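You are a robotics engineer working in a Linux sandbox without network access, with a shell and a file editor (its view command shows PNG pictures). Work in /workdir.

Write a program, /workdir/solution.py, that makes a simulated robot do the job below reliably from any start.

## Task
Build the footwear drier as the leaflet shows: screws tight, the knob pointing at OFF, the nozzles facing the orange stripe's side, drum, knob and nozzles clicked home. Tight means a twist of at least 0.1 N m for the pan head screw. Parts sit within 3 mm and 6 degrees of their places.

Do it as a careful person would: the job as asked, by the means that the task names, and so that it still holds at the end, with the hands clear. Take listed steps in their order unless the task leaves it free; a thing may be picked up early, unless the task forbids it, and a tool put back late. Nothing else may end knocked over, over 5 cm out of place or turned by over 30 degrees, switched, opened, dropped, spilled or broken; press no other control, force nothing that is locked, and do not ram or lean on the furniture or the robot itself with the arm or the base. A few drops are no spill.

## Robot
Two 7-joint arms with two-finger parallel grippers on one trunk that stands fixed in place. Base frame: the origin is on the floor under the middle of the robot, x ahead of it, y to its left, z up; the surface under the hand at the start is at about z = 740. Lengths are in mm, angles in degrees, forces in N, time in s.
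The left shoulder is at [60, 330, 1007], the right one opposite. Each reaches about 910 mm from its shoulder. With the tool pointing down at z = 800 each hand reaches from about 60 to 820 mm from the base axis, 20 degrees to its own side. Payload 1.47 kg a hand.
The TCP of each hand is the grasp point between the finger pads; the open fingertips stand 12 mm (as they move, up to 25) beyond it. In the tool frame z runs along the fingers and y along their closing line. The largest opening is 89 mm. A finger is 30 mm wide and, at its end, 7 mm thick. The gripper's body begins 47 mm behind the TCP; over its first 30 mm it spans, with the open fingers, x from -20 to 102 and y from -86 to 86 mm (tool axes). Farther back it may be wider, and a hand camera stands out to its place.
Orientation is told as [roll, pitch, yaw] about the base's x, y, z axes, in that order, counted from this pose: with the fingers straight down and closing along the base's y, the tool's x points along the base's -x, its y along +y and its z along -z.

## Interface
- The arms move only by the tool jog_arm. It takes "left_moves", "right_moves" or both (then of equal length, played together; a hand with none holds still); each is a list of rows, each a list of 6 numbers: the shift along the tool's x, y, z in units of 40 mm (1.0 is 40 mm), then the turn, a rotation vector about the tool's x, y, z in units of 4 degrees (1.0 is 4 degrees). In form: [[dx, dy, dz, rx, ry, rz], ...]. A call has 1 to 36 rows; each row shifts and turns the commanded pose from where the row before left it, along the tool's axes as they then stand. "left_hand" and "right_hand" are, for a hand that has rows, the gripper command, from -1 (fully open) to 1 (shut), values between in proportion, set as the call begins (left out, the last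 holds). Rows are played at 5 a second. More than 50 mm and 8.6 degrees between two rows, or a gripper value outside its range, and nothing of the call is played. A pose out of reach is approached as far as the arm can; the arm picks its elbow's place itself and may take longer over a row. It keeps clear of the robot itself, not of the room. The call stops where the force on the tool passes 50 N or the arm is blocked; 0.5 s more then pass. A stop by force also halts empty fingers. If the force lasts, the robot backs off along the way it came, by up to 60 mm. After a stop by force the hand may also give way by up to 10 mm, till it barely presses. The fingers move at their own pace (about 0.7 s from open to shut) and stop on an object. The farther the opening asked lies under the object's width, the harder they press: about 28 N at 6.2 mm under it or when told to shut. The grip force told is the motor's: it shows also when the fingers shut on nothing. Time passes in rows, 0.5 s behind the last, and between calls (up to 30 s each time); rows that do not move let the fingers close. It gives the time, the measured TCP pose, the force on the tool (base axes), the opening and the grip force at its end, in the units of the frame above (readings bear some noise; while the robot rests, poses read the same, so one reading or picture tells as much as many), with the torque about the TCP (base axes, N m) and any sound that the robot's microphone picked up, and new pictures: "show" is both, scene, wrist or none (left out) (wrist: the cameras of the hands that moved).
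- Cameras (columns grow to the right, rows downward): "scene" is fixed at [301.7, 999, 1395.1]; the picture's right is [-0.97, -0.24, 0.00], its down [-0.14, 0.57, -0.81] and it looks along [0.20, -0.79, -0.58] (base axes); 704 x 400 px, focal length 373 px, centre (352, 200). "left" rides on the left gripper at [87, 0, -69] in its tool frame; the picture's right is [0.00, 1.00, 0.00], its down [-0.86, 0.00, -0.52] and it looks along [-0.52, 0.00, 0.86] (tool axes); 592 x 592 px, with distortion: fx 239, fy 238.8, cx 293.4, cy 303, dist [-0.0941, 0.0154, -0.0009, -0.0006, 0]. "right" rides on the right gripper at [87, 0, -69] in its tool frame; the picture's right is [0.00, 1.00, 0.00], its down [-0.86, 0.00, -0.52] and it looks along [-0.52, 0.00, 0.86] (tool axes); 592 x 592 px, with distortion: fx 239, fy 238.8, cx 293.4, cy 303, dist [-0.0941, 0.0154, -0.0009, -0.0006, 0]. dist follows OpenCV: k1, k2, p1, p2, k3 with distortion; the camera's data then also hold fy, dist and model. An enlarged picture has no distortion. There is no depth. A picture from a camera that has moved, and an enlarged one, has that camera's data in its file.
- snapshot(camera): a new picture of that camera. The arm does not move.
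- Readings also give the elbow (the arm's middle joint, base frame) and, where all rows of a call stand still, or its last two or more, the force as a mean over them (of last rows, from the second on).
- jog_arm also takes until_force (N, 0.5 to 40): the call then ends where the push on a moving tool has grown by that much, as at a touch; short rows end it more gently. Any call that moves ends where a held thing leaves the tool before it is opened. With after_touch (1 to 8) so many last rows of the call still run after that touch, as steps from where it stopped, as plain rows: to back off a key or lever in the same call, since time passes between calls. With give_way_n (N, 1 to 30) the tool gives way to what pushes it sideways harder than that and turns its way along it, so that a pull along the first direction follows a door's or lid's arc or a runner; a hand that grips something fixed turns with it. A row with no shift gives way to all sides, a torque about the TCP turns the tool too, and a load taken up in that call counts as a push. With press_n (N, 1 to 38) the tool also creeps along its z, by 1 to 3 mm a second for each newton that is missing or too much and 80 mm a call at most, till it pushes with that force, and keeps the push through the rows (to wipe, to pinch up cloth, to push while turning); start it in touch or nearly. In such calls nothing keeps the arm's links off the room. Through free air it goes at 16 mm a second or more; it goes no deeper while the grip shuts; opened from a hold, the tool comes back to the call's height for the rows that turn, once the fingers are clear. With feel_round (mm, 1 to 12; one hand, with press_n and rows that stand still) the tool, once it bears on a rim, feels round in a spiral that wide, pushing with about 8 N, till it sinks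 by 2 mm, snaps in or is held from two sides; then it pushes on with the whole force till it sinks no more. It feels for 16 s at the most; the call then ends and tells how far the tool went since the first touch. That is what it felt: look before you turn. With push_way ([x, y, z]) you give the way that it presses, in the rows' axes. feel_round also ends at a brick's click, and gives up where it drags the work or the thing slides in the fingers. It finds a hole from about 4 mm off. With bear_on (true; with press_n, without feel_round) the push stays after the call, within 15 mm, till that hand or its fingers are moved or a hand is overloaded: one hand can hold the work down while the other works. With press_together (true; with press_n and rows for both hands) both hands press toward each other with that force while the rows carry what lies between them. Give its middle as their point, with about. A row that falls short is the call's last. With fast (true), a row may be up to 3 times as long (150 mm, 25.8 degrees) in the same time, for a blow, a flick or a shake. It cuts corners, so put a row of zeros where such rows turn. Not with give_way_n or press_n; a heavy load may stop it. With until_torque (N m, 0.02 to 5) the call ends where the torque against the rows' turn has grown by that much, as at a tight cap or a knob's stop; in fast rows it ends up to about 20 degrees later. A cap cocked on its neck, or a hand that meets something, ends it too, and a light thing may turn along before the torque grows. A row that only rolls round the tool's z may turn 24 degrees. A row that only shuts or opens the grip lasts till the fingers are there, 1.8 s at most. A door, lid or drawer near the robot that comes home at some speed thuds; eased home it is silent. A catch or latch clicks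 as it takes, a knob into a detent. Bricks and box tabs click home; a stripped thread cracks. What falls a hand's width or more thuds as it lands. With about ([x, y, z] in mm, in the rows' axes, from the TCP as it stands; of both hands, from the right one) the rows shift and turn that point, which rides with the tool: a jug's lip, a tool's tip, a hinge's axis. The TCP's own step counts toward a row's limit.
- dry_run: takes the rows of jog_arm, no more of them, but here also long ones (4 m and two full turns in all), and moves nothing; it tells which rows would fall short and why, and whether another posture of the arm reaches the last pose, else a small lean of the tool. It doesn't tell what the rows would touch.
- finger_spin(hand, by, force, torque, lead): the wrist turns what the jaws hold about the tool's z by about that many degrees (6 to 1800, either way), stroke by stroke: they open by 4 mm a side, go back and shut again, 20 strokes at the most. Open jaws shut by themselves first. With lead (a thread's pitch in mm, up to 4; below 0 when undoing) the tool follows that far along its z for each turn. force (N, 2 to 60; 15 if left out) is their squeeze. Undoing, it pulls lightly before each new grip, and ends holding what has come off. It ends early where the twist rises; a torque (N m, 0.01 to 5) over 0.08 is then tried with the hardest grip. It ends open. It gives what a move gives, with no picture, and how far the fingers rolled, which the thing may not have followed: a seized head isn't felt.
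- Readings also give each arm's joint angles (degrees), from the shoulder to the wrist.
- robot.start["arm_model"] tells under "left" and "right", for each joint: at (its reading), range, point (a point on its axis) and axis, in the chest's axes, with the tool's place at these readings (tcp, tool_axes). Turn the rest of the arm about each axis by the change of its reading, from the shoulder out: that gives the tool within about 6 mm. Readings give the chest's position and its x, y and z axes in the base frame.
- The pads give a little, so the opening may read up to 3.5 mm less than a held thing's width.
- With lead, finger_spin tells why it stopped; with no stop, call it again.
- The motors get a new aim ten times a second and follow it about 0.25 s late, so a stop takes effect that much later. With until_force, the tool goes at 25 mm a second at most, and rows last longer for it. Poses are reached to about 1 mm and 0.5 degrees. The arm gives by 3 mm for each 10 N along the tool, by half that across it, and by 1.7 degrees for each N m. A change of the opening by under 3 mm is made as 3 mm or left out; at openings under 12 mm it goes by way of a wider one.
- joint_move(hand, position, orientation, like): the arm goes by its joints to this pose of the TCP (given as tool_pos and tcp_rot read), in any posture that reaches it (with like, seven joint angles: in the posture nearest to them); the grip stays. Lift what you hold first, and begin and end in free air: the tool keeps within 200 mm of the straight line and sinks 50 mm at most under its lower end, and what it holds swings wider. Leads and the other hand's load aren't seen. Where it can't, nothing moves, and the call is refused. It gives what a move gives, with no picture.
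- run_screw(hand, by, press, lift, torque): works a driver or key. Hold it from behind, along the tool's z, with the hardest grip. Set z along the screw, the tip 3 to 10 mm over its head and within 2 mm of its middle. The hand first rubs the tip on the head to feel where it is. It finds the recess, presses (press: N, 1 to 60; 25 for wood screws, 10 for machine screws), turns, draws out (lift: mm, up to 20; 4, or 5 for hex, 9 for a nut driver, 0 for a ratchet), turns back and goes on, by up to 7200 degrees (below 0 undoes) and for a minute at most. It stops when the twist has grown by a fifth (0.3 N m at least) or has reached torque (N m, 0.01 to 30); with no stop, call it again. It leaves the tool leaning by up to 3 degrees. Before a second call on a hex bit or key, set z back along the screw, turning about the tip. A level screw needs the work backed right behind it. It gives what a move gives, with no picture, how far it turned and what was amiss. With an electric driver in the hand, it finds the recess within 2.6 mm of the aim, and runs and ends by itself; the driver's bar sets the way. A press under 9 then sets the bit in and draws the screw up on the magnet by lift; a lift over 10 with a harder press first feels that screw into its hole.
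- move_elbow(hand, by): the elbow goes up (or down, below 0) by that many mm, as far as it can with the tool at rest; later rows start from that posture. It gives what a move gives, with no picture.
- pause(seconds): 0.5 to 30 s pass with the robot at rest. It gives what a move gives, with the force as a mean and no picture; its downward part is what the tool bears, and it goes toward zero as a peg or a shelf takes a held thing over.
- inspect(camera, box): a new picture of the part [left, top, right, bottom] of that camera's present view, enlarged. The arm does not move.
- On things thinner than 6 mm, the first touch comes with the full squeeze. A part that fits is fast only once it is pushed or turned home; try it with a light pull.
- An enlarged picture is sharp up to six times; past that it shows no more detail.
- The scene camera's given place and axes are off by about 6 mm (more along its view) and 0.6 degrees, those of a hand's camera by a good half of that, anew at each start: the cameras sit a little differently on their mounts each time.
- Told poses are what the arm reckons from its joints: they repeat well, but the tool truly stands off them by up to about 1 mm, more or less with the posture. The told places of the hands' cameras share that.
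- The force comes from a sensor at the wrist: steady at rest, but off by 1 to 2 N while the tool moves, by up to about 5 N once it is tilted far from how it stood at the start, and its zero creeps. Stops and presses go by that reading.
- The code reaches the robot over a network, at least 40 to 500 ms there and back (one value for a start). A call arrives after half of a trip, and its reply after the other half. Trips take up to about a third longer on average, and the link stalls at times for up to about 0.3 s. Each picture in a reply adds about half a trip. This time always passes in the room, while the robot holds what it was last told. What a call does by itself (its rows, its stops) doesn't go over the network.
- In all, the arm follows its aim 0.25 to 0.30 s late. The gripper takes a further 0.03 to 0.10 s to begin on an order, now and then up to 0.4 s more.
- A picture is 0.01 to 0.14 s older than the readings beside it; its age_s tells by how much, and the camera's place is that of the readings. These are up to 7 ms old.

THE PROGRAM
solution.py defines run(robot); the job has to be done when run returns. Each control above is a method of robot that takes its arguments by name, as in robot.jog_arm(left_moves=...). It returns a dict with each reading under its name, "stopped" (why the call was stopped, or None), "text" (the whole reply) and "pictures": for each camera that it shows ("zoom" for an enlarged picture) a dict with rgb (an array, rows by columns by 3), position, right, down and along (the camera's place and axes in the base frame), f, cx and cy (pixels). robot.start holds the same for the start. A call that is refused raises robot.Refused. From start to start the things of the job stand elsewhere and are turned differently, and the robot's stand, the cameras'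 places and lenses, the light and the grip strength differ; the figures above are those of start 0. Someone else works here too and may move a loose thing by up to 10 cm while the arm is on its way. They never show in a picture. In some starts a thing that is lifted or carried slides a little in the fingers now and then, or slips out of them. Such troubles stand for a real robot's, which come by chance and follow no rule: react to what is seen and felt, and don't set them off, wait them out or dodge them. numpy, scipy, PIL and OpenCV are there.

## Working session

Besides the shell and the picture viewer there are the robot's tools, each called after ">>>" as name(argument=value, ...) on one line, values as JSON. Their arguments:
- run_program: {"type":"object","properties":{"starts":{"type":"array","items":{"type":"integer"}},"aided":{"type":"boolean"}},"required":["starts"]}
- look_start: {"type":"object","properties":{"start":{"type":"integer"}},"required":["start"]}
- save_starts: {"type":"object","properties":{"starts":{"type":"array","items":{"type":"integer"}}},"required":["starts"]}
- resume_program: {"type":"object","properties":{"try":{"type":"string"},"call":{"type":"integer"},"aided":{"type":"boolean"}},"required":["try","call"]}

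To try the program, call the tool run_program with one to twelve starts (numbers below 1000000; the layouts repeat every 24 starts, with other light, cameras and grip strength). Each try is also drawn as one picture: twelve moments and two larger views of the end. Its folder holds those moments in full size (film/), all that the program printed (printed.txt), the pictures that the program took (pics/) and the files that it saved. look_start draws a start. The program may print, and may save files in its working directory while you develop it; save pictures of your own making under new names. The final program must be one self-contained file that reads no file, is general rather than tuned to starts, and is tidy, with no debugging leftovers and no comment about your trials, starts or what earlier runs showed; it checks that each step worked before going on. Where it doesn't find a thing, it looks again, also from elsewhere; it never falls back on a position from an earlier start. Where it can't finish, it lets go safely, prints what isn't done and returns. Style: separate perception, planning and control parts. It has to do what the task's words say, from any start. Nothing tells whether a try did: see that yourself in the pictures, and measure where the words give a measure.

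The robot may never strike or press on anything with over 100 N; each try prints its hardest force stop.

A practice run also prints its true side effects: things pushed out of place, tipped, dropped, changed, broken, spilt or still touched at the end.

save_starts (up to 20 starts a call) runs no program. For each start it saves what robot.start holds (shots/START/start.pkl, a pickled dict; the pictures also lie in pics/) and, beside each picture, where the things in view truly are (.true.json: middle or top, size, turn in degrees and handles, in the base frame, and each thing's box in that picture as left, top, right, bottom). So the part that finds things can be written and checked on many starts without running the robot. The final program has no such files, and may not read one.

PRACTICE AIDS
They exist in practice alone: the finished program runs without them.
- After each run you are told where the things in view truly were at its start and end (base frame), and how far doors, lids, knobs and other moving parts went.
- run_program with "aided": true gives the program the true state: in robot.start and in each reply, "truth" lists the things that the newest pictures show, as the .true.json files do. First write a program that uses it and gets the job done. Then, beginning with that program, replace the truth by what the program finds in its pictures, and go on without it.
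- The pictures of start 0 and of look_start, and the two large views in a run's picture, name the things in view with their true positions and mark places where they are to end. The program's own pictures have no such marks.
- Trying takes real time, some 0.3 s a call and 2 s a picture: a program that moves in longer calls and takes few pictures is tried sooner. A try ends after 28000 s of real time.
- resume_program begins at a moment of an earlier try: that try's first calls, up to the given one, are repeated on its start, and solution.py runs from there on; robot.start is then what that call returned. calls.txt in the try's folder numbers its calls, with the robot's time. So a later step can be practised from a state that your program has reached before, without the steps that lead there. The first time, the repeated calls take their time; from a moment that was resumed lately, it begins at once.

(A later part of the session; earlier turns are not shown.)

```bash
cd /workdir; cat dev/src/35_search.py
```

```text
# Each colour's hues, as the logarithms of red to green and of blue to green, counted from the table's own.
HUES = {"table": [(0, 0), (-0.06, 0.05)], "grey": [(0.09, -0.06), (0.15, -0.15)],
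        "blue": [(-0.2, 0.2), (-0.35, 0.33)], "purple": [(0.22, 0.22), (0.38, 0.42)],
        "red": [(0.5, -0.12), (0.9, -0.15)], "green": [(-0.08, -0.26), (-0.3, -0.42)],
        "yellow": [(0.19, -0.6), (0.27, -1.0), (0.33, -1.6)], "wood": [(0.33, -0.42), (0.42, -0.55)],
        "orange": [(0.58, -0.72), (0.66, -0.95), (0.9, -1.4)]}
COLOURS = [*HUES, "dark", "pale", "shade", "beyond"]


def is_one_of(labels, colours):
    wanted = sum(1 << COLOURS.index(colour) for colour in set(colours))
    return (np.uint16(wanted) >> labels) & 1 > 0


def hues_of(view):
    """For each pixel its hue and the logarithm of its brightness."""
    logs = np.log(cv2.GaussianBlur(view.rgb.astype(np.float32), (0, 0), 0.7) + 8)
    return logs[..., ::2] - logs[..., 1:2], logs.mean(2)


def table_hue(views):
    """The commonest hue on the middle of the table."""
    points = box(np.arange(450, 780, 8), np.arange(-300, 700, 8), (TABLE,))
    hues = np.vstack([view.sample(hues_of(view)[0], points[view.sees(points)]) for view in views])
    centre = np.median(hues, axis=0)
    return np.median(hues[norm(hues - centre, axis=1) < 0.06], axis=0)


def label_colours(view, table):
    """Gives each pixel a colour. Greys are graded by their brightness against the table's."""
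    hues, light = hues_of(view)
    owners = np.array([index for index, group in enumerate(HUES.values()) for _ in group], np.uint8)
    known = np.vstack(list(HUES.values())) + table
    labels = owners[(hues @ (2 * known.T) - (known ** 2).sum(1)).argmax(2)]
    bare = is_one_of(labels, ["table"])
    light = light - (np.percentile(light[bare], 60) if bare.mean() > 0.05 else np.log(150))
    level = np.clip(100 * light + 170, 0, 255).astype(np.uint8)
    speck = bare & (cv2.absdiff(level, cv2.medianBlur(level, 2 * int(view.focal[0] / 32) + 1)) > 11)
    labels[speck] = COLOURS.index("grey")
    grey, bare = is_one_of(labels, ["grey"]), bare & ~speck
    labels[grey & (light > 0.1)] = COLOURS.index("pale")
    labels[bare & (light < -0.35)] = COLOURS.index("shade")
    labels[(grey & (light < -0.4)) | (bare & (light < -0.9))] = COLOURS.index("dark")
    view.labels = labels


def covered(view, *clouds):
    """The pixels within the outlines of clouds of points."""
    mask = np.zeros(view.rgb.shape[:2], np.uint8)
    for points in clouds:
        points = points[view.depth(points) > 0.3 * norm(points - view.eye, axis=1)]
        if len(points) > 2:
            cv2.fillConvexPoly(mask, cv2.convexHull(np.rint(view.project(points)).astype(np.int32)), 1)
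    return mask


def silhouette(body, view):
    return covered(view, *(carry(body.pose, solid.frame_points) for solid in body.shape.solids))


def grown(mask, pixels):
    return cv2.dilate(mask, np.ones((2 * pixels + 1,) * 2, np.uint8)) > 0


def blurred(field, pixels):
    real, imaginary = (cv2.GaussianBlur(part, (0, 0), pixels) for part in (field.real, field.imag))
    return (real + 1j * imaginary).astype(np.complex64)


def explained(view, things):
    """The pixels that the hands, the known things and their shadows, or the room beyond the table account for."""
    mask = is_one_of(view.labels, ["beyond"])
    for screen in view.screens:
        mask |= grown(silhouette(screen, view), 2)
    for thing in things:
        shown = silhouette(thing, view)
        left, top, width, height = cv2.boundingRect(shown)
        part = np.s_[max(top - 9, 0):top + height + 9, max(left - 9, 0):left + width + 9]
        shown, labels = shown[part], view.labels[part]
        mask[part] |= grown(shown, 2) & is_one_of(labels, thing.kind.colours + thing.kind.also)
        mask[part] |= grown(shown, 2) & grown(1 - shown, 2) & is_one_of(labels, ("grey", "pale", "wood"))
        mask[part] |= grown(shown, 5) & grown(1 - shown, 2) & is_one_of(labels, ["dark"])
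        mask[part] |= grown(shown, 8) & is_one_of(labels, ["shade"])
    return mask


class Search:
    """Looks for one kind of thing among the known ones, by how well its skin falls on pixels of its colours."""

    def __init__(self, kind, views, known, riders=()):
        self.kind, self.views, self.known, self.riders = kind, views, known, riders       # riders: in the thing's frame
        self.mapped = [view for view in views if view.labels is not None]
        self.free = [self._free(view) for view in self.mapped]
        self.skin = self._worth(kind.colours)
        self.marks = kind.marks and self._worth(kind.marks[1].split())

    def _free(self, view):
        """How far each pixel is free to show the thing. What has the drier's colours may still lie on the drier."""
        drier = [thing for thing in self.known if thing.kind in (CASE, PLATE)]
        others = [thing for thing in self.known if thing not in drier]
        return np.where(explained(view, drier), np.float32(0.35), np.float32(1)) * ~explained(view, others)

    def _worth(self, colours):
        """For each view, what each pixel says for the thing (real part), and that it was seen (imaginary part)."""
        maps = [np.select([is_one_of(view.labels, some) for some in (colours, self.kind.sheen, ["table"])],
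                          (1, 0.45, -1), -0.3) for view in self.mapped]
        return [(cv2.GaussianBlur(worth * mask, (0, 0), 0.8) + 1j * (0.5 + 0.5 * mask)).astype(np.complex64)
                for worth, mask in zip(maps, self.free)]

    def _mean(self, maps, points):
        total, points = np.zeros(len(points), complex), points.astype(np.float32)
        middles = points[:, :8].mean(1)
        for view, worth in zip(self.mapped, maps):
            near = np.flatnonzero(view.frames(middles, -60))
            total[near] += view.sample(worth, points[near]).mean(1)
        return total.real / (total.imag + 0.2)

    def score(self, poses, detail):
        """From -1 (bare table) to 1 for each pose, judged by so many points. Its colours must end round about."""
        if len(poses) > 3000:
            return np.concatenate([self.score(half, detail) for half in np.array_split(poses, 2)])
        skin = self.kind.shape.skin[:detail]
        score = self._mean(self.skin, carry_all(poses, skin))
        if self.marks:
            score = 0.6 * score + 0.4 * self._mean(self.marks, carry_all(poses, self.kind.marks[0]))
        if self.kind is EASEL:
            return score
        spokes = skin[::3] - self.kind.heart
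        around = self._mean(self.skin, carry_all(poses, self.kind.heart + 1.4 * spokes + 8 * unit(spokes)))
        return score - np.clip(around - 0.2, 0, 0.3 if self.kind in PIPES else 1)

    def _likely(self, hearts, most):
        """The places that show its colours best, within a ring that does not. A screw must be a speck on its own."""
        worth = self._mean(self.skin, hearts[:, None])
        hearts, worth = hearts[worth > 0.1], worth[worth > 0.1]
        ring = np.transpose([self._mean(self.skin, hearts[:, None] + spoke)
                             for spoke in lathe((1.5 * self.kind.shape.radius, 0), sides=16)])
        contrast = worth - np.maximum(ring.max(1) if self.kind is SCREW else ring.mean(1), -0.3)
        best = np.argsort(-contrast)[:most]
        return hearts[best[(contrast[best] > 0.15) | (self.kind is not SCREW)]]

    def _resting(self, spots):
        """Poses at rest on the table, or on a deck of a known thing, at the spots that show its colours."""
        floors = [spots]
        for thing in self.known:
            for deck in thing.kind.decks:
                raised = spots + (thing.pose[2, 3] + deck - TABLE) * Z
                floors.append(raised[thing.depth_of(raised - 3 * Z) > -3])
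                floors[0] = floors[0][thing.depth_of(floors[0] + 3 * Z) < 2.5]
        floors, rests = np.vstack(floors), self.kind.rests
        heights = np.round(carry_all(rests, self.kind.heart[None])[:, 0, 2])
        most = 30000 // len(rests)
        return np.vstack([shifted(rests[heights == height], self._likely(floors + height * Z, most) - height * Z)
                          for height in np.unique(heights)])

    def _climb(self, poses, step):
        """Shifts and turns each pose on its floor, uphill in ever smaller steps."""
        ways = np.eye(6)[[0, 1, 5]]
        for size in (0.7, 0.7, 0.5, 0.5, 0.35, 0.35, 0.25, 0.15):
            twists = np.vstack([np.zeros(6), ways, -ways]) * size * (step, step, 0, 0, 0, 10)
            trials = np.array([varied(pose, carry(pose, self.kind.heart), twists) for pose in poses])
            scores = self.score(trials.reshape(-1, 4, 4), 200).reshape(len(poses), -1)
            poses = trials[np.arange(len(poses)), scores.argmax(1)]
        return poses, scores.max(1)

    def _distinct(self, poses, scores, most):
        """The best poses that differ from each other in place or in turn."""
        kept, width = [], 0.4 * self.kind.shape.radius
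        for _ in range(most):
            if len(poses):
                kept.append(poses[scores.argmax()])
                hearts = carry_all(np.r_[kept[-1:], poses], self.kind.heart[None])[:, 0]
                alike = np.einsum("sij,nij->ns", (kept[-1] @ self.kind.spins)[:, :3, :3], poses[:, :3, :3]).max(1)
                apart = norm((hearts[1:] - hearts[0]) / (width, width, 6), axis=1)
                other = (apart > 1) | (alike < 2.85)
                poses, scores = poses[other], (scores - 0.04 * (apart < 3))[other]
        return np.array(kept)

    def _fits_in(self, pose):
        """Whether the thing would neither stick in something there nor, if it is a screw, hang in the air."""
        skin = carry(pose, self.kind.shape.skin[:300])
        depths = np.max([TABLE - skin[:, 2]] + [thing.depth_of(skin) for thing in self.known], axis=0)
        return (skin[:, 2].min() > TABLE - 4 and np.mean(depths[skin[:, 2] > skin[:, 2].mean()] > 2) < 0.1
                and (self.kind is not SCREW or depths.max() > -4))

    def refine(self, pose, slip):
        """Fits the edges, starting from a pose that may be off by slip (mm). Returns a pose and its merit (0 to 1)."""
        spin = np.degrees(slip / self.kind.shape.radius)
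        level = self.kind.is_at_rest(pose, 0.5)
        leeway = (slip, slip, 0.3, 0.01, 0.01, spin) if level else (slip, slip, slip, spin, spin, spin)
        riders = [Body(rider.shape, pose @ rider.pose) for rider in self.riders]
        pose, support = fit(Body(self.kind.shape, pose), self.views, leeway, self.known, riders=riders)
        return pose, support if riders else self._merit(pose, support)

    def _merit(self, pose, support):
        """Weighs colours and edges. Where a part is hidden, or looks like what is behind it, edges of its own must tell."""
        colour, skin = self.score(pose[None], 200)[0], carry(pose, self.kind.shape.skin[:60])
        if self.kind.decks or self.kind is EASEL:
            return 0.35 * colour + 0.65 * support
        seen = np.array([view.sees(skin, self.known) for view in self.mapped])
        alike = np.array([is_one_of(view.sample(view.labels, skin), self.kind.colours) & (view.sample(free, skin) < 1)
                          for view, free in zip(self.mapped, self.free)])
        blending, support = (alike | ~seen).all(0).mean(), support * min(1, seen.any(0).mean() / 0.7)
        if blending > 0.2:
            support += blending * (1.2 * (support - 0.48) - 1.5 * max(0, 0.22 - self._own_edges(pose[None], 2)[0]))
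        return 0.35 * colour + 0.65 * support

    def fields(self):
        return [EdgeField(view, self.known) for view in self.mapped]

    def _own_edges(self, poses, level, detail=60):
        """How well the edges that no known thing accounts for fit each of these poses, which are turned much alike."""
        scores = []
        for field in self.fields:
            if field.view.frames(carry(poses[0], self.kind.heart), -40) or len(poses) > 1:
                points, ways = self.kind.shape.outline(carry(inv(poses[0]), field.view.eye))
                some = np.linspace(0, len(points) - 1, detail).astype(int)
                scores.append(field.score(poses, points[some], ways[some], level))
        return np.mean(scores or [np.zeros(len(poses))], axis=0)

    def _spots(self, region, step):
        spots = box(np.arange(250, 940 + self.kind.shape.radius, step), np.arange(-600, 1000, step), (TABLE,))
        return spots[region(spots)]

    def guesses(self, region):
        """Poses within the region that its colours speak for, and how far (mm) they may be off."""
        step = max(2.5, self.kind.shape.radius / 6)
        poses = self._resting(self._spots(region, step))
        if not len(poses):
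            return [], 0
        poses, scores = self._climb(self._distinct(poses, self.score(poses, 50), 20), step)
        possible = region(carry_all(poses, self.kind.heart[None])[:, 0]) & [self._fits_in(pose) for pose in poses]
        slack, most = (0.4, 14) if self.kind is SCREW else (0.2, 6)
        keep = possible & (scores > scores.max(where=possible, initial=0) - slack)
        return self._distinct(poses[keep], scores[keep], most), max(1.5, step / 4)

    def best(self, region):
        """The likeliest pose within the region (a test of points on the table) and its merit."""
        poses, slip = self.guesses(region)
        results = [self.refine(pose, slip) for pose in poses]
        return max(results + [(np.eye(4), 0.0)], key=lambda result: result[1] - 0.04 * (result[0][2, 2] < 0.9))


class EdgeField:
    """The edges in a view that no known thing accounts for, as complex numbers with twice their normals' angles."""

    BLURS = (5.0, 3.0, 1.5)

    def __init__(self, view, known=()):
        self.view = view
        image = cv2.GaussianBlur(view.rgb.astype(np.float32), (0, 0), 0.8)
        squares = ((cv2.Sobel(image, -1, 1, 0) + 1j * cv2.Sobel(image, -1, 0, 1)) ** 2).sum(2)
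        drawn = np.zeros(squares.shape, np.uint8)
        for body in known:
            points = carry(body.pose, body.shape.outline(carry(inv(body.pose), view.eye))[0])
            columns, rows = np.rint(view.project(points[view.sees(points, known)])).astype(int).T
            drawn[rows, columns] = 1
        field = squares / (np.abs(squares) + 40 ** 2) * ~(explained(view, ()) | grown(drawn, 2))
        self.levels = [blurred(field * np.hypot(blur, 1.2) / 1.6, blur) for blur in self.BLURS]

    def score(self, poses, points, ways, level):
        """From -1 to 1: how well each pose lays the points, whose edges run the given ways, on edges."""
        if len(poses) > 2000:
            return np.concatenate([self.score(half, points, ways, level) for half in np.array_split(poses, 2)])
        points, ends = (carry_all(np.float32(poses), np.float32(cloud)) for cloud in (points, points + ways))
        return -self.view.sample_along(self.levels[level], points, ends).real.mean(1)


def ascend(rate, pose, pivot, spread, trials):
    """Improves a pose by random changes of ever smaller size. Poses are rated at a level of blur."""
    for level, size in ((0, 1), (0, 0.7), (0, 0.5), (1, 0.4), (1, 0.3), (1, 0.2), (2, 0.15), (2, 0.1)):
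        poses = varied(pose, carry(pose, pivot), GUESSES[:trials] * spread * size)
        scores = rate(poses, level)
        pose = poses[scores.argmax()]
    return pose, scores.max()


@functools.cache
def orientations(kind):
    """Poses with the heart at the origin that cover all the ways in which a thing may be turned."""
    round_ = len(kind.spins) >= len(ROUND)
    step = np.clip(np.degrees(8 / kind.shape.radius), 7, 18) if round_ else 18
    heights = np.arange(1 - 1e-3, 0 if kind in PIPES else -1, -np.radians(step) ** 2 / (2 * np.pi))
    axes = [np.sqrt(1 - z * z) * bearing(137.508 * index) + z * Z for index, z in enumerate(heights)]
    spins = [0] if round_ else np.arange(0, 360 / len(kind.spins) - 1, 45 if kind is KNOB else 22.5)
    return np.array([swing(Z, axis) @ turn(Z, spin) @ shift(*-kind.heart) for axis in axes for spin in spins])


class FallenSearch(Search):
    """Looks for a thing that may lean on the known ones in any way, by its colours and by its edges."""

    BUDGET = 600_000                            # poses that are tried

    def __init__(self, kind, views, known):
        super().__init__(kind, views, known)
        self.ground = Relief([thing for thing in known if thing.kind is not NOZZLE or thing.base is None])
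        shape = kind.shape
        self.core = np.float32(shape.centre + (shape.skin - shape.centre) * (1 - 6 / np.ptp(shape.corners, axis=0)))

    def _hovering(self, poses, detail):
        """How far each pose stands above what is under it."""
        return self.ground.room(carry_all(np.float32(poses), self.core[:detail]), Relief.CLOSE)[0] - 2.4

    def _rate(self, poses, level):
        astray = np.clip(0.03 * (np.abs(self._hovering(poses, 200)) - 2.5), 0, 0.25)
        return self.score(poses, 60) + self._own_edges(poses, level) - astray

    def guesses(self, region):
        turns, radius = orientations(self.kind), self.kind.shape.radius
        step = np.clip(radius / 6, 3, 6)
        spots = self._spots(region, step)
        spots[:, 2] -= self.ground.room(spots[:, None], Relief.CLOSE)[0]
        worth = np.max([self._mean(self.skin, (spots + share * radius * Z)[:, None])
                        for share in (0.15, 0.4, 0.7, 1)], axis=0)
        spots = spots[np.argsort(-worth)[:min(self.BUDGET // len(turns), (worth > 0.1).sum())]]
        if not len(spots):
            return [], 0
        poses, scores = [], []
        for turned in turns:
            trials = moved(turned, spots)
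            trials[:, 2, 3] -= self._hovering(trials, 50)
            rates = self.score(trials, 20) + self._own_edges(trials, 0, 20)
            best = np.argsort(-rates)[:12]
            poses.append(trials[best])
            scores.append(rates[best])
        spread = np.repeat((step, np.clip(np.degrees(step / radius), 5, 14)), 3)
        climbed = [ascend(self._rate, pose, self.kind.heart, spread, 80)
                   for pose in self._distinct(np.vstack(poses), np.concatenate(scores), 30)]
        climbed = [(pose, score) for pose, score in climbed if self._fits_in(pose) and self._is_borne(pose, 7)]
        return self._distinct(*map(np.array, zip(*climbed)), 8) if climbed else [], 1.5

    def _is_borne(self, pose, slack):
        """Whether the thing's heart lies between the points at which it touches, and one of these is on a known thing."""
        skin = carry(pose, self.kind.shape.skin[:600])
        leaning = np.max([np.full(len(skin), -np.inf)] + [thing.depth_of(skin) for thing in self.known], axis=0) > -slack
        touching = skin[leaning | (skin[:, 2] < TABLE + slack)] - carry(pose, self.kind.heart)
        reach = (touching @ lathe((1, 0), sides=16).T).max(0, initial=-np.inf)
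        return reach.min() > -slack and (leaning.any() or self.kind.is_at_rest(pose, 2 * slack))

    def refine(self, pose, slip):
        """As a rule a thing rests level on a floor; where it does not, it must be borne and its merit counts for less."""
        pose, merit = super().refine(pose, slip)
        level = self.kind.levelled(pose)
        floors = [TABLE] + [thing.pose[2, 3] + deck for thing in self.known for deck in thing.kind.decks]
        drop = min(carry(level, self.kind.shape.corners)[:, 2].min() - np.array(floors), key=abs)
        results = [(pose, (merit - 0.06) * self._is_borne(pose, 5))]
        if gap(pose, level)[1] < 20 and abs(drop) < 6:
            results.append(super().refine(shift(z=-drop) @ level, 2.0))
        return max(results, key=lambda result: result[1])


def ripples(view, fine, coarse):
    """An enlarged view's brightness, with only the detail between two sizes (in pixels) left."""
    light = np.sqrt(view.rgb.astype(np.float32).mean(2) + 10)
    return cv2.GaussianBlur(light, (0, 0), fine) - cv2.GaussianBlur(light, (0, 0), coarse)


def fine_detail(view, known):
    """1 where an enlarged view is busy with detail, -1 where it is smooth, and 0 where it shows what is known."""
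    ripple = np.abs(ripples(view, *np.multiply((0.12, 0.3), max(view.scale, 6.5))))
    drawn = np.zeros(ripple.shape, np.uint8)
    for body in known:
        points, ways = body.shape.outline(carry(inv(body.pose), view.eye))
        seen, half = view.sees(carry(body.pose, points), known), ways * body.shape.spacing / 2
        strokes = view.project(carry(body.pose, np.stack([points - half, points + half], 1)[seen]))
        cv2.polylines(drawn, np.rint(strokes).astype(np.int32), False, 1, round(2 * view.scale))
    upright = [thing for thing in known if not thing.kind.decks and view.sees(thing.skin()[:40], known).any()]
    for body in (*view.screens, *upright):
        drawn |= grown(silhouette(body, view), round(view.scale))
    busy = (ripple > max(0.08, 5 * np.median(ripple))) & ~drawn
    for step, size in ((cv2.MORPH_CLOSE, 3.5), (cv2.MORPH_OPEN, 2.5)):
        disc = cv2.getStructuringElement(cv2.MORPH_ELLIPSE, (round(size * view.scale) | 1,) * 2)
        busy = cv2.morphologyEx(busy, step, disc)
    return np.where(busy, 1, np.float32(drawn) - 1)


def stripes(view):
    """The fine stripes in an enlarged view, as complex numbers with twice their normals' angles."""
    ripple = ripples(view, 0.6, 0.35 * view.scale)
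    squares = (cv2.Sobel(ripple, -1, 1, 0) + 1j * cv2.Sobel(ripple, -1, 0, 1)) ** 2
    return blurred(squares / (np.abs(squares) + 0.15), 0.6 * view.scale)


class ScrewSearch(Search):
    """Looks for a screw in enlarged views, in which it shows as a patch of fine detail with a striped shank."""

    SHANK = box((0,), (0,), np.arange(2, 15, 2))
    PARTS = [solid.skin(2.5) for solid in SCREW.shape.solids]
    LEANS = np.array([turn(Z, yaw) @ turn(Y, tilt) @ shift(z=tilt / 10 - 7.5)
                      for tilt in (13, 25, 40, 55, 68) for yaw in range(0, 360, 20)])

    def __init__(self, views, known):
        super().__init__(SCREW, [view for view in views if view.subject is not None], known)
        self.mapped, self.details = self.views, [fine_detail(view, known) for view in self.views]
        self.skin = [blurred(detail + 0.5j * (1 + np.abs(detail)), 0.7 * view.scale)
                     for view, detail in zip(self.views, self.details)]
        self.stripes = [stripes(view) for view in self.views]
        self.holes = [(carry(thing.pose, np.array(mouth)), depths) for thing in known for mouth, depths in thing.kind.holes]

    def score(self, poses, detail):
        starts, ends = (carry_all(poses, self.SHANK + step * Z) for step in (0, 1))
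        thread = [view.sample_along(field, starts, ends).real.mean(1) for view, field in zip(self.views, self.stripes)]
        return self._mean(self.skin, carry_all(poses, SCREW.shape.skin[:detail])) + 0.5 * np.mean(thread, axis=0)

    def _likely(self, hearts, most):
        worth = self._mean(self.skin, hearts[:, None])
        ring = self._mean(self.skin, hearts[:, None] + lathe((14, 0), sides=12))
        best = np.argsort(ring - worth)[:most]
        return hearts[best[worth[best] > 0]]

    def _on_floors(self, region):
        spots = self._spots(region, 1.5)
        poses = self._resting(spots[self.views[-1].frames(spots, -300)])
        if len(poses):
            poses, scores = self._climb(self._distinct(poses, self.score(poses, 60), 24), 2)
            possible = [self._fits_in(pose) for pose in poses]
            poses = self._distinct(poses[possible], scores[possible], 10)
        return [*poses, *(about(carry(pose, SCREW.shape.centre), turn(Z, 180)) @ pose for pose in poses[:4])]

    def _in_holes(self):
        for mouth, depths in self.holes:
            for poses in (moved(np.eye(4), mouth - np.outer(depths, Z)), moved(self.LEANS, mouth)):
                scores = self.score(poses, 60)
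                yield from poses[np.argsort(-scores)[:min(10, (scores > 0.3).sum())]]

    def guesses(self, region):
        return [*self._on_floors(region), *self._in_holes()], 1.5

    def refine(self, pose, slip):
        """In a hole a screw can only lean or sink. Elsewhere it seldom stands on its tip or on its head."""
        for mouth, _ in self.holes:
            local = carry(inv(pose), mouth)
            if norm(local[:2]) < 1.5 and 0 < local[2] < 18:
                upright = pose[2, 2] > 0.995
                leeway = (0.6, 0.6, 1) + (1 if upright else 7,) * 3
                pose, support = fit(Body(SCREW.shape, pose), self.views, leeway, self.known, pivot=mouth)
                return pose, self._merit(pose, support, local[2]) + 0.04 * upright
        pose, merit = super().refine(pose, slip)
        return pose, merit - 0.1 * (abs(pose[2, 2]) > 0.9)

    def _merit(self, pose, support, sunk=0):
        """Its edges must be in view, its patch must end round about it, and its shank must be striped."""
        parts, verdicts = [carry(pose, part[part[:, 2] >= min(sunk, 16)]) for part in self.PARTS], []
        for view, detail, field in zip(self.views, self.details, self.stripes):
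            seen = [view.sees(part, self.known) for part in parts]
            shown = covered(view, *(part[some] for part, some in zip(parts, seen)))
            if shown.any():
                ring = grown(shown, round(3.5 * view.scale)) & ~grown(shown, round(view.scale))
                across = np.cross(pose[:3, 2], np.cross(unit(view.eye - pose[:3, 3]), pose[:3, 2]))
                crest = carry(pose, self.SHANK) + 2.9 * unit(across)
                thread = view.sample_along(field, crest, crest + pose[:3, 2]).real - 0.4 * norm(across)
                thread *= norm(across) * view.sees(crest, [*self.known, Body(SCREW.shape, pose)])
                patch = detail[shown > 0].mean() - 1 - np.mean(detail[ring] > 0)
                verdicts.append((np.concatenate(seen).mean(), patch, thread.mean()))
        if not verdicts:
            return 0.0
        in_view, patch, thread = np.transpose(verdicts)
        return support * min(1, in_view.max() / 0.7) + 0.2 * patch.mean() + 0.25 * thread.mean()


def chase(shape, views, former, tilting):
    """Likely poses of a large thing that has been pushed by up to 12 cm, and perhaps tilted, from its upper rims."""
    rims = np.random.default_rng(0).permutation(shape.edges[shape.creases & (np.abs(shape.edges[:, 5]) < 0.1)])
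    rims = rims[~Body(shape, np.eye(4)).hides(1e4 * Z, rims[:, :3])]
    fields = [EdgeField(view) for view in views]

    def rate(poses, level, detail=200):
        return sum(field.score(poses, rims[:detail, :3], rims[:detail, 3:6], level) for field in fields)

    steps = box(np.arange(-120, 121, 8), np.arange(-120, 121, 8), (0, 14)[:1 + tilting])
    turned = np.array([about(carry(former, shape.centre), turn(Z, yaw)) @ former for yaw in range(-48, 49, 4)])
    poses = shifted(turned, steps[norm(steps[:, :2], axis=1) < 125])
    scores = rate(poses, 0, 100)
    for _ in range(8):
        pose = poses[scores.argmax()]
        scores[np.abs((poses - pose)[:, :2] / (0.12, 0.12, 1, 14)).max((1, 2)) < 1] = -np.inf
        yield ascend(rate, pose, shape.centre, (8, 8, 9 * tilting, 6 * tilting, 6 * tilting, 4), 300)[0]


def table_outline(views):
    """The corners of the table top, seen from above."""
    xs, ys = np.arange(150, 1400, 6), np.arange(-800, 1300, 6)
    points = box(xs, ys, (TABLE,))
    bare = sum(view.sample(is_one_of(view.labels, ["table", "shade"]), points) for view in views) > 0
    bare = cv2.morphologyEx(bare.reshape(len(xs), -1).astype(np.uint8), cv2.MORPH_OPEN, np.ones((9, 9), np.uint8))
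    _, parts, sizes, _ = cv2.connectedComponentsWithStats(bare)
    large = 1 + np.flatnonzero(sizes[1:, 4] > 0.1 * sizes[1:, 4].max())
    return cv2.boxPoints(cv2.minAreaRect(points[np.isin(parts.ravel(), large), :2].astype(np.float32)))
```

```bash
cd /workdir; cat dev/src/40_world.py
```

```text
def upright(pose):
    """The pose set level on the table."""
    return shift(*pose[:2, 3], TABLE) @ turn(Z, heading(pose[:3, 0]))


def away_from(places):
    """The region that leaves out these places."""
    return lambda points: np.all([norm((points - place)[:, :2], axis=1) > 15 for place in places], axis=0)


def askew(kind, home, like):
    """Poses in which a part may be lodged in its seat, tilted and standing high. One with a front keeps its heading."""
    home = home @ turn(Z, twist_of(inv(home) @ like)[5] * (kind in (KNOB, NOZZLE)))
    for way, tilt in itertools.product(range(0, 360, 90 if len(kind.spins) < len(ROUND) else 45), (1, 2)):
        tilted = turn(bearing(way), tilt * min(8, 300 / kind.shape.radius))
        yield home @ shift(z=-carry(tilted, kind.shape.corners)[:, 2].min()) @ tilted


def end_for_end(thing, pose):
    return pose @ about(thing.shape.centre, turn(X, 180))


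def end_in_view(thing, radius, views, others):
    """The sharpest view of either end of a round thing, if one is good enough, and its pose with that end as its top."""
    found = [(1.2, None, thing.pose)]
    for view, pose in itertools.product(views, (thing.pose, end_for_end(thing, thing.pose))):
        ring = carry(pose, lathe((radius, thing.kind.height)))
        if view.sees(ring, others).mean() > 0.9:
            found.append((view.focal[0] / norm(view.eye - ring[0]) * unit(view.eye - ring[0]) @ pose[:3, 2], view, pose))
    return max(found, key=lambda option: option[0])[1:]


def brightness(view, points):
    return np.log(view.sample(view.rgb, points).mean(-1) + 8)


def dots_on_top(pod, views, others):
    """The scent pod's pose, with the end that shows a ring of six dots as its top."""
    view, pose = end_in_view(pod, 9, views, others)
    if view is None:
        return pod.pose
    rings = carry(pose, lathe(*((radius, POD.height) for radius in (7.5, 8.3, 9)), sides=48)).reshape(3, -1, 3)
    dotted = np.abs(np.fft.rfft(brightness(view, rings))[:, 6]).max() / 48
    return pose if dotted > 0.12 else end_for_end(pod, pose) if dotted < 0.06 else pod.pose


def pointer_on_top(knob, views, others):
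    """The knob's pose, with its pointer where a close view shows the bright bar. Its round outline cannot tell that."""
    view, pose = end_in_view(knob, 13, views, others)
    if view is None:
        return knob.pose
    strips = box(np.arange(-3.25, 3.3, 0.5), np.arange(1.5, 13), (KNOB.height,))
    turned = pose @ np.array([turn(Z, yaw) @ shift(side) for yaw in range(0, 360, 2) for side in np.linspace(-1.5, 1.5, 9)])
    contrast = 2 * (brightness(view, carry_all(turned, strips)) * np.sign(1.75 - np.abs(strips[:, 0]))).mean(1)
    if contrast.max() < 0.25:
        return end_for_end(knob, pose) if contrast.max() < 0.12 else knob.pose
    pose = frame(turned[contrast.argmax(), :3, :3], pose[:3, 3])
    return fit(Body(KNOB.shape, pose), views, (0.4, 0.4, 0.2, 0.02, 0.02, 6), others, pose[:3, :3])[0]


class World:
    """What is known of the table top and of the things on it."""

    SURE, LEAST = 0.62, 0.48                    # merits: beyond doubt from afar, and the least to be believed close by
    FAINT = 0.38                                # with less support than this, a base is no longer in its place

    def __init__(self):
        self.things = [Thing(kind) for kind in INVENTORY]
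        self.seats, self.edges = [], None

    def all_of(self, kind):
        return [thing for thing in self.things if thing.kind is kind]

    def one(self, kind):
        return self.all_of(kind)[0]

    def besides(self, *left_out):
        """The things that have been found, without the given ones and what rides on these."""
        return [thing for thing in self.things
                if thing.found and not any(thing.rides_on(other) for other in left_out)]

    def loose(self):
        """The parts that the robot may pick up."""
        return [thing for thing in self.besides()
                if thing.base is None and thing.kind.pinches and thing.kind not in (CASE, DRIVER)]

    def movable(self):
        """The things that stand free on the table, and are large enough to be missed from afar."""
        return [thing for thing in self.besides() if thing.base is None and thing.kind not in (CASE, EASEL, RACK, SCREW)]

    def strays(self):
        """The loose parts that lie in or on the case."""
        back = inv(self.one(CASE).pose)
        return [thing for thing in self.loose() if (np.abs(carry(back, thing.skin())[:, :2]) < (108, 83)).all(1).any()]

    def missing(self):
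        """The things that the job needs and whose places are not known."""
        return [thing for thing in self.things if not thing.found and thing.kind not in (EASEL, RACK)]

    def safe_floor(self):
        """The height that no missing thing can top, if it stands on the table."""
        return TABLE + max((thing.kind.height for thing in self.missing()), default=0)

    def is_covered(self, thing):
        top = carry(thing.pose, thing.kind.height * Z)
        return any(other.hides(top + 400 * Z, top[None] - Z, 0)[0] for other in self.besides() if other is not thing)

    def lose(self, thing):
        """Notes that a thing has fallen, and is to be sought under where it was."""
        for rider in self.things:
            if rider.base is thing:
                self.lose(rider)
        thing.ride_on(None)
        thing.found = False
        thing.pose = shift(z=-Relief(self.besides(thing)).room(thing.skin()[None], Relief.CLOSE)[0][0]) @ thing.pose

    def inset(self, points):
        """How far points lie within the edge of the table."""
        return -(points[..., :2] @ self.edges[:, :2].T + self.edges[:, 2]).max(-1)

    def over_table(self, points):
        return self.inset(points) > 0

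    def outline_table(self, views):
        self.edges = ConvexHull(table_outline(views)).equations

    def blank_room(self, view):
        """Marks what the view shows beyond the table."""
        points = box(np.arange(250, 1300, 10), np.arange(-700, 1150, 10), (TABLE,))
        view.labels[covered(view, points[self.over_table(points)]) == 0] = COLOURS.index("beyond")

    def open_ground(self, points):
        """Which points lie over the table and not behind the leaflet."""
        open_ = self.inset(points) > 5
        if self.one(EASEL).found:
            local = carry(inv(self.one(EASEL).pose), points)
            open_ &= (local[:, 0] < 0) | (np.abs(local[:, 1]) > 215)
        return open_

    def search(self, thing, views, region=lambda points: True):
        return Search(thing.kind, views, self.besides(thing)).best(lambda points: self.open_ground(points) & region(points))

    def discover(self, views, kinds):
        """Takes in the missing things of these kinds that the views show beyond doubt. Screws are too small for that."""
        for thing in self.things:
            if not thing.found and thing.kind in kinds and thing.kind is not SCREW:
                if thing.kind is DRIVER and self.one(JIG).found:
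                    thing.pose, merit = Search(DRIVER, views, self.besides()).refine(self.one(JIG).pose @ HOLSTERED, 2.0)
                    thing.found = merit > self.LEAST
                if not thing.found:
                    pose, merit = self.search(thing, views)
                    if merit > (self.SURE if thing.kind.pinches else self.LEAST):
                        thing.pose, thing.found = pose, True

    def locate(self, thing, views):
        """Fits a loose thing anew in close views, and searches round about if it is not where it was thought to be."""
        if thing.kind is CASE and self.one(PLATE).base is thing:
            return self._locate_closed(thing, self.one(PLATE), views)
        pose, merit = self._sought(thing, views, self.besides(thing))
        confirmed = thing.found and thing.kind is not SCREW and max(gap(pose, thing.pose)) < 3
        thing.found = merit > (self.FAINT if confirmed else self.LEAST)
        if thing.found:
            self._settle(thing, pose, views)
        return merit

    def _settle(self, thing, pose, views):
        """Takes a fitted pose, and corrects it by the marks on the thing's top."""
        thing.pose = pose
        if thing.kind in (POD, KNOB):
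            thing.pose = (dots_on_top if thing.kind is POD else pointer_on_top)(thing, views, self.besides(thing))

    def _sought(self, thing, views, known):
        """The best pose for a thing and its merit. The searches grow wider for as long as that merit leaves doubt."""
        kind, former = thing.kind, thing.pose
        if kind is SCREW:
            return self._sought_screw(thing, views, known)
        riders = [Body(other.shape, inv(former) @ other.pose) for other in self.besides()
                  if other is not thing and other.rides_on(thing)]
        search = Search(kind, views, known, riders)

        def within(radius):
            return lambda points: (norm((points - thing.heart)[:, :2], axis=1) < radius) & self.over_table(points)

        def best_of(poses):
            return max((search.refine(guess, 2.0) for guess in poses), key=lambda result: result[1], default=(former, 0))

        homes = [seat.home @ shift(z=seat.loose) for seat in self.seats if seat.kind is kind and seat.is_open]
        seated = (home @ turn(Z, yaw) for home in homes for yaw in range(0, 360 if len(kind.spins) == 1 else 1, 15))

        def lodged():
            near = [home for home in homes if norm(carry(home, kind.heart) - carry(pose, kind.heart)) < 25]
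            return best_of(guess for home in near for guess in askew(kind, kind.turned_like(home, pose), pose))

        searches = [(1 if kind.shape.radius < 25 else 0.7, lambda: search.best(within(15))),
                    (0.66, lambda: best_of(seated)), (0.62, lambda: search.best(within(150))), (0.75, lodged)]
        if kind in (CASE, PLATE, JIG):
            searches.insert(0, (0.6, lambda: best_of(chase(kind.shape, search.mapped, former, kind is PLATE))))
        if kind not in (CASE, JIG):
            searches.append((0.62, lambda: FallenSearch(kind, views, known).best(within(150))))
        pose, merit = search.refine(former, 2.0)
        for enough, wider in searches:
            if merit < enough:
                other, better = wider()
                other = kind.turned_like(other, former)
                if better > merit + (0.02 if gap(other, pose)[0] < 15 and gap(other, pose)[1] < 30 else 0.06):
                    pose, merit = other, better
        return pose, merit

    def _sought_screw(self, screw, views, known):
        search = ScrewSearch(views, known)
        if not search.views:
            return screw.pose, 0.0
        pose, merit = search.refine(screw.pose, 1.5) if screw.found else (screw.pose, 0.0)
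        other, better = search.best(self.over_table)
        return (other, better) if better > merit + 0.03 else (pose, merit)

    def screw_places(self, screw, view, around):
        """The places near a point that are worth an enlarged view: specks of a screw's colours, and flat tops."""
        def near(points):
            return (norm((points - around)[:, :2], axis=1) < 130) & self.over_table(points) & view.frames(points, 10)

        known = self.besides(screw)
        places = [carry(pose, SCREW.heart) for pose in Search(SCREW, [view], known).guesses(near)[0][:10]]
        for thing in known:
            if thing.kind.holes:
                on_top = np.isin(thing.shape.skin[:, 2].round(1), thing.kind.decks)
                points = carry(thing.pose, thing.shape.skin[on_top][:200])
                places += list(points[near(points) & view.sees(points, known)])
        return places

    def screw_haunts(self):
        """Spots on the things on which a screw is hard to see from afar."""
        spots = ((JIG, (-20, 0, 20)), (PLATE, (-55, 0, 10)), (PLATE, (55, 0, 10)))
        return [carry(self.one(kind).pose, np.array(spot)) for kind, spot in spots if self.one(kind).found]

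    def _locate_closed(self, case, plate, views):
        """Finds the plate, and then whether the case has gone along with it or has stayed behind."""
        pose, merit = self._sought(plate, views, self.besides(case))
        if merit > self.LEAST:
            under = pose @ inv(plate.local)
            others = [*self.besides(case), Body(PLATE.shape, pose)]
            followed, stayed = (fit(Body(CASE.shape, upright(guess)), views, (2, 2, 0.5, 0.02, 0.02, 1), others)
                                for guess in (under, case.pose))
            if gap(followed[0], under)[0] < 6 and gap(followed[0], under)[1] < 3 and followed[1] > stayed[1] - 0.1:
                case.pose = followed[0]
            else:
                case.pose, plate.base, plate.pose = stayed[0], None, pose
        return merit

    def refit(self, thing, views):
        """Fits a thing anew, and first all that it stands on. Returns False if one of them is not in its place."""
        riders = [other for other in self.besides() if other.base is thing and other.kind not in LEANING]
        others = [other for other in self.besides() if other is not thing and other not in riders]
        if thing.base is None:
            thing.pose = upright(thing.pose)
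            close, far = (fit(thing, views, (slip, slip, 0.5, 0.02, 0.02, slip / 2), others, riders=riders, fewest=150)
                          for slip in (0.8, 2))
            pose, support = far if far[1] > close[1] + 0.05 else close
        elif self.refit(thing.base, views):
            lean = 1.0 if thing.kind is DRIVER else 0.3 if thing.kind in PIPES else 0.02
            spin = 1.0 if len(thing.kind.spins) == 1 else 0.02
            pose, support = fit(thing, views, (0.4, 0.4, 0.3, lean, lean, spin), others, pivot=thing.pose[:3, 3],
                                riders=riders, fewest=40)
        else:
            return False
        if support > self.FAINT:
            thing.pose = pose
        return not 0 < support <= self.FAINT

    def refit_held(self, thing, views):
        """Fits a thing in the hand, where it may have slid down or swung. Returns whether it was seen."""
        hand, others = thing.base, self.besides(thing)
        line, skin = hand.pose[:3, 1], carry(thing.local, thing.shape.skin)
        pinched = skin[np.argsort(np.maximum(np.abs(skin[:, 0]) - 15, np.abs(skin[:, 2] - 6) - 19).clip(0)
                                  - 0.1 * np.abs(skin[:, 1]))[:10]]
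        pivot = carry(hand.pose, pinched.mean(0) * (1, 0, 1))
        fewest = max(12, sum(len(probe.points) for probe in probe_all(thing, (), thing.pose, views, others, 2)) // 2)

        def fitted(motion, way, leeway):
            side = unit(np.cross(line, way))
            body = Body(thing.shape, motion @ thing.pose)
            return fit(body, views, leeway, others, np.c_[side, line, np.cross(side, line)], pivot, fewest=fewest)

        pose, support = fitted(np.eye(4), thing.heart - views[0].eye, (1, 0.4, 0.2, 1, 1, 1))
        step = min(10, np.degrees(8 / thing.shape.radius))
        swings = [shift(z=-slide) @ about(pivot, turn(line, angle))
                  for slide in np.arange(0, max(11, thing.kind.height / 6), 10) for angle in np.arange(-70, 71, step)]
        for enough, motions, leeway in ((1, [np.eye(4)], (1.5, 0.4, 5, 1, 6, 1)),
                                        (0.58, swings, (2.5, 0.4, 4, 1, step / 2, 1))):
            if support < enough:
                other, better = max((fitted(motion, -Z, leeway) for motion in motions), key=lambda result: result[1])
                if better > support + (0.13 if thing.kind is SCREW and enough < 1 else 0.06):
                    pose, support = other, better
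        if support > self.LEAST:
            self._settle(thing, pose, views)
        return support > self.LEAST

    def measure(self, thing, views, doubting=False):
        """Fits a part in its seat, and returns whether it was seen. If doubting, it tries where else it may be lodged."""
        if not self.refit(thing.base, views):
            return False
        spin, others = 3.0 if len(thing.kind.spins) == 1 else 0.02, self.besides(thing)
        if thing.kind is NOZZLE and max(view.sees(thing.skin()[:100], others).mean() for view in views) < 0.75:
            return False                        # too little of it shows to tell which way it faces
        fits = [fit(Body(thing.shape, thing.pose @ turn(Z, yaw)), views, (0.5, 0.5, 2.5, 1.5, 1.5, spin), others,
                    pivot=thing.pose[:3, 3]) for yaw in range(0, 360 if thing.kind is NOZZLE else 1, 8)]
        pose, support = max(fits, key=lambda result: result[1] + 0.06 * (result is fits[0]))
        doubting &= support < 0.72 and not thing.fast
        if doubting and thing.kind is SCREW:
            other, better = self._sought_screw(thing, views, others)
            pose, support = (other, better) if better else (pose, support)
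        elif doubting:
            other, better = max((fit(Body(thing.shape, guess), views, (1.5, 1.5, 2, 3, 3, spin), others)
                                 for guess in askew(thing.kind, thing.pose, thing.pose)), key=lambda result: result[1])
            if better > support + 0.08:
                pose, support = other, better
        if support > self.LEAST:
            self._settle(thing, pose, views)
        return support > self.LEAST

    def notice_gone(self, view):
        """Gives up the things in whose places the view shows the bare table."""
        for thing in self.movable():
            skin = thing.skin()[:60]
            if view.frames(skin, 40).all() and norm(thing.heart - view.eye) < 450:
                thing.found = is_one_of(view.sample(view.labels, skin), ["table"]).mean() < 0.6

    def review(self, views):
        """Gives up the things that views of the whole table do not show in their places."""
        for thing in self.movable():
            pose, merit = Search(thing.kind, views, self.besides(thing)).refine(thing.pose, 2.0)
            thing.found = merit > self.LEAST and gap(pose, thing.pose)[0] < 6
```

```bash
cd /workdir; nproc; for s in 236 234 242 240; do d=runs/048_start$s; echo == $d; ls -l --time-style=full-iso $d | awk '{print $7,$9}' | tr '\n' ';'; echo; ls -ltr --time-style=full-iso $d/pics | awk 'NR==2{print "first",$7,$9} END{print "last",$7,$9}'; tail -2 $d/calls.txt | cut -c1-200; done; echo; cat runs/048_start242/printed.txt | cut -c1-220 | tail -30; echo; sed -n '680,700p' runs/048_start242/calls.txt | cut -c1-220
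```

```text
2
== runs/048_start236
 ;00:00:00.000000000 calls.txt;05:50:57.297766492 film;00:00:00.000000000 film.png;05:49:59.064347541 pics;05:50:08.121764694 printed.txt;05:10:27.896521933 solution.py;
first 00:00:00.000000000 971_zoom.png
last 00:00:00.000000000 000_left.json
909 2168.9 s jog_arm
910 2170.0 s jog_arm
== runs/048_start234
 ;00:00:00.000000000 calls.txt;07:29:43.789983100 film;00:00:00.000000000 film.png;07:26:20.822401401 pics;07:26:21.821975718 printed.txt;05:10:41.270275216 solution.py;
first 00:00:00.000000000 995_zoom.png
last 00:00:00.000000000 000_left.json
5610 8840.5 s inspect
5611 8848.1 s jog_arm
== runs/048_start242
 ;00:00:00.000000000 calls.txt;06:08:00.053803873 film;00:00:00.000000000 film.png;06:07:01.263156103 pics;06:07:02.717801777 printed.txt;05:10:26.868043825 solution.py;
first 00:00:00.000000000 998_zoom.png
last 00:00:00.000000000 000_left.json
1376 3280.5 s jog_arm
1377 3282.2 s move_elbow
== runs/048_start240
 ;00:00:00.000000000 calls.txt;06:27:04.233845691 film;00:00:00.000000000 film.png;06:25:12.774969594 pics;06:25:18.645841832 printed.txt;05:10:15.645048094 solution.py;
first 00:00:00.000000000 997_left.png
last 00:00:00.000000000 000_left.json
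2537 6295.8 s jog_arm
2538 6297.1 s jog_arm

Trying again to put the screws in their holes, as the screw slipped out of the fingers.
Trying again to put the screws in their holes, as the screw is not in its seat.
Trying again to tighten the screws, as the screw and the screwdriver's tip are not both seen.
Trying again to tighten the screws, as the screwdriver slipped out of the fingers.
Trying again to tighten the screws, as the screwdriver slipped out of the fingers.
Trying again to put the pipes in, as the long pipe slipped out of the fingers.
Trying again to put the pipes in, as the long pipe sits badly in the fingers.
The footwear drier is built.

680 1398.6 s jog_arm
681 1399.7 s jog_arm
682 1400.7 s jog_arm
683 1401.9 s jog_arm
684 1403.2 s pause
685 1403.6 s snapshot
686 1404.2 s inspect
687 1406.0 s jog_arm
688 1407.2 s jog_arm
689 1467.3 s run_screw
690 1518.1 s run_screw
691 1566.7 s run_screw
692 1575.8 s run_screw
693 1577.3 s jog_arm
694 1578.3 s jog_arm
695 1579.4 s jog_arm
696 1580.5 s jog_arm
697 1581.8 s pause
698 1582.1 s snapshot
699 1582.7 s inspect
700 1584.6 s pause
```

```bash
cd /workdir; cat dev/src/60_control.py
```

```text
# ======================================================================================================
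# CONTROL
# ======================================================================================================

class Trouble(Exception):
    """Something has not gone as planned, and may be tried again."""


class Arm:
    """One arm with its gripper and its camera."""

    ROW_UNITS, MOST_ROWS, WIDEST = np.array([40, 40, 40, 4, 4, 4]), 36, 88.8

    def __init__(self, robot, side):
        self.robot, self.side = robot, side
        self.shoulder = np.add(robot.start["chest position"], robot.start["arm_model"][side]["point"][0])
        self.load, self.parked = None, False
        self.snapped, self.bumped = False, False        # whether a click was heard; whether it ran into something
        self.table_hue, self.idle_force = None, 0.0     # how its camera shows the table; what its wrist reads in free air
        self.parking = pointing_down((*self.shoulder[:2] + (260, 130 * np.sign(self.shoulder[1])), TABLE + 360))
        self._read(robot.start)
        self.aim, self.readings = self.pose, 1          # the commanded pose, as judged from so many readings
        picture = robot.start["pictures"][side]
        left, _, right = np.linalg.svd(np.c_[picture["right"], picture["down"], picture["along"]])
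        self.mount = inv(self.pose) @ frame(left @ right, picture["position"])

    def _read(self, reply):
        place, angles, self.opening, self.elbow, joints = (
            reply[f"{self.side}_{name}"] for name in ("tool_pos", "tcp_rot", "opening", "elbow", "joint angles"))
        self.pose = frame(Rotation.from_euler("xyz", angles, degrees=True).as_matrix() @ HAND_DOWN, place)
        self.twist, self.wound_up = joints[6] * np.sign(self.shoulder[1]), abs(joints[0]) > 115
        self.snapped |= "snap" in str(reply.get("heard"))
        return reply

    def _call(self, name, **arguments):
        try:
            return getattr(self.robot, name)(**arguments)
        except self.robot.Refused as refusal:
            raise Trouble(f"{name} was refused: {refusal}") from None

    def _rows(self, poses, stride):
        rows, at = [], self.aim
        for pose in poses:
            distance, angle = gap(at, pose)
            count = max(1, int(np.ceil(max(distance / stride, angle / min(stride, 6), (at - pose)[2, 3] / 14))))
            stops = [between(at, pose, step / count) for step in range(count + 1)]
            rows += [twist_of(inv(a) @ b) / self.ROW_UNITS for a, b in zip(stops, stops[1:])]
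            at = pose
        return rows

    def _jog(self, poses=(), stride=30, still=0, opening=None, **options):
        """Plays rows through the poses and then some that stand still. Returns why it was stopped, if it was."""
        rows = np.round(self._rows(poses, stride) + [np.zeros(6)] * still, 5)
        if opening is not None:
            options[f"{self.side}_hand"] = float(np.clip(1 - 2 * opening / self.WIDEST, -1, 1))
        for part in np.array_split(rows, np.ceil(len(rows) / self.MOST_ROWS)):
            stopped = self._read(self._call("jog_arm", **{f"{self.side}_moves": part.tolist()}, **options))["stopped"]
            if stopped:
                break
        aim = poses[-1] if len(poses) else self.aim
        distance, angle = gap(aim, self.pose)
        if stopped or "press_n" in options or distance > 2 or angle > 1:
            self.aim, self.readings = self.pose, 1
        elif len(poses):
            self.readings = min(self.readings + 1, 5)
            self.aim = between(aim, self.pose, 1 / self.readings)
        if self.load is not None and self.is_empty() and opening is None:
            raise Trouble(f"the {self.load.kind.name} slipped out of the fingers")
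        return stopped

    def is_empty(self):
        return self.opening < 1.5 and self.load.kind is not CASE

    def move(self, *poses, stride=30, **options):
        """Goes through the poses in free air, and makes sure of the last."""
        for path in (poses, poses[-1:], poses[-1:]):
            stopped = self._jog(path, stride, **options)
            distance, angle = gap(self.pose, poses[-1])
            if stopped or distance > 25:
                break
            if distance < 1.5 and angle < 1:
                return
        if stopped or distance > 3.5 or angle > 2:
            self.bumped |= bool(stopped) and "left the tool" not in stopped
            raise Trouble(f"the {self.side} arm fell {distance:.0f} mm short ({stopped or 'out of reach'})")

    def height_over(self, pose):
        return self.pose[2, 3] - pose[2, 3]

    def rise(self, height, stride=30):
        self.move(shift(z=height) @ self.aim, stride=stride)

    def touch(self, pose, force, stride):
        """Goes toward the pose until it meets with a force. Returns whether it did."""
        return bool(self._jog([pose], stride, until_force=force))

    def press(self, force, seconds):
        """Bears straight down, giving way to the sides."""
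        self._jog(still=round(5 * seconds), press_n=min(force + max(self.idle_force, 0), 38),
                  push_way=np.round(-self.pose[2, :3], 4).tolist(), give_way_n=1 if force < 8 else 2)

    def ease(self):
        """Takes the force off after pressing."""
        self.press(1.5, 2)

    def set_opening(self, opening):
        self._jog(still=1 if opening == 0 else 3, opening=opening)

    def pause(self):
        return self._read(self._call("pause", seconds=0.5))

    def raise_elbow(self):
        """Brings the elbow back up, where it has sunk. Returns whether the arm then stands as planned."""
        planned = Posture(self.shoulder, self.pose[None]).elbow[0]
        if planned[2] - self.elbow[2] > 15:
            self._read(self._call("move_elbow", hand=self.side, by=float(planned[2] - self.elbow[2])))
        return norm(planned - self.elbow) < 150

    def unwind(self, pose):
        """Goes up, and then by the joints to an upright pose, with the elbow up and the wrist untwisted."""
        hanging = 0 if self.load is None else self.pose[2, 3] - self.load.corners()[:, 2].min()
        self._jog([shift(z=max(0, pose[2, 3] + hanging - self.pose[2, 3])) @ self.pose])
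        like = [-np.sign(self.shoulder[1]) * heading(pose[:3, 3] - self.shoulder), -25, 0, 120, 0, 80, 0]
        angles = Rotation.from_matrix(pose[:3, :3] @ HAND_DOWN).as_euler("xyz", degrees=True)
        self._read(self._call("joint_move", hand=self.side, position=(pose[:3, 3] + hanging * Z).tolist(),
                              orientation=angles.tolist(), like=like))
        self.aim, self.readings = self.pose, 1

    def run_screw(self, torque):
        """Turns the screw under the held screwdriver. Returns why it stopped, if it did."""
        reply = self._read(self._call("run_screw", hand=self.side, by=3600, press=10, lift=4, torque=torque))
        self.aim, self.readings = self.pose, 1
        return reply["stopped"]

    def look(self):
        """The whole picture of the hand's camera, once the arm is at rest."""
        self.idle_force = self.pause()[f"{self.side}_mean force"][2]
        picture = self._call("snapshot", camera=self.side)["pictures"][self.side]
        return View(picture, self.pose @ self.mount, [Body(hand_shape(round(self.opening)), self.pose)])

    def enlarge(self, view, points):
        """The part of the present view that shows the points, enlarged; none if that is most of the view."""
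        pixels = view.project(points)
        low, high = pixels.min(0) - 12, pixels.max(0) + 12
        half = max((high - low).max() / 2, view.size[0] / 12 + 1)
        if half > view.size[0] / 3:
            return []
        middle = np.clip((low + high) / 2, half, np.array(view.size) - 1 - half)
        picture = self._call("inspect", camera=self.side, box=np.r_[middle - half, middle + half].astype(int).tolist())
        return [View(picture["pictures"]["zoom"], view.pose, view.screens, points.mean(0))]
```

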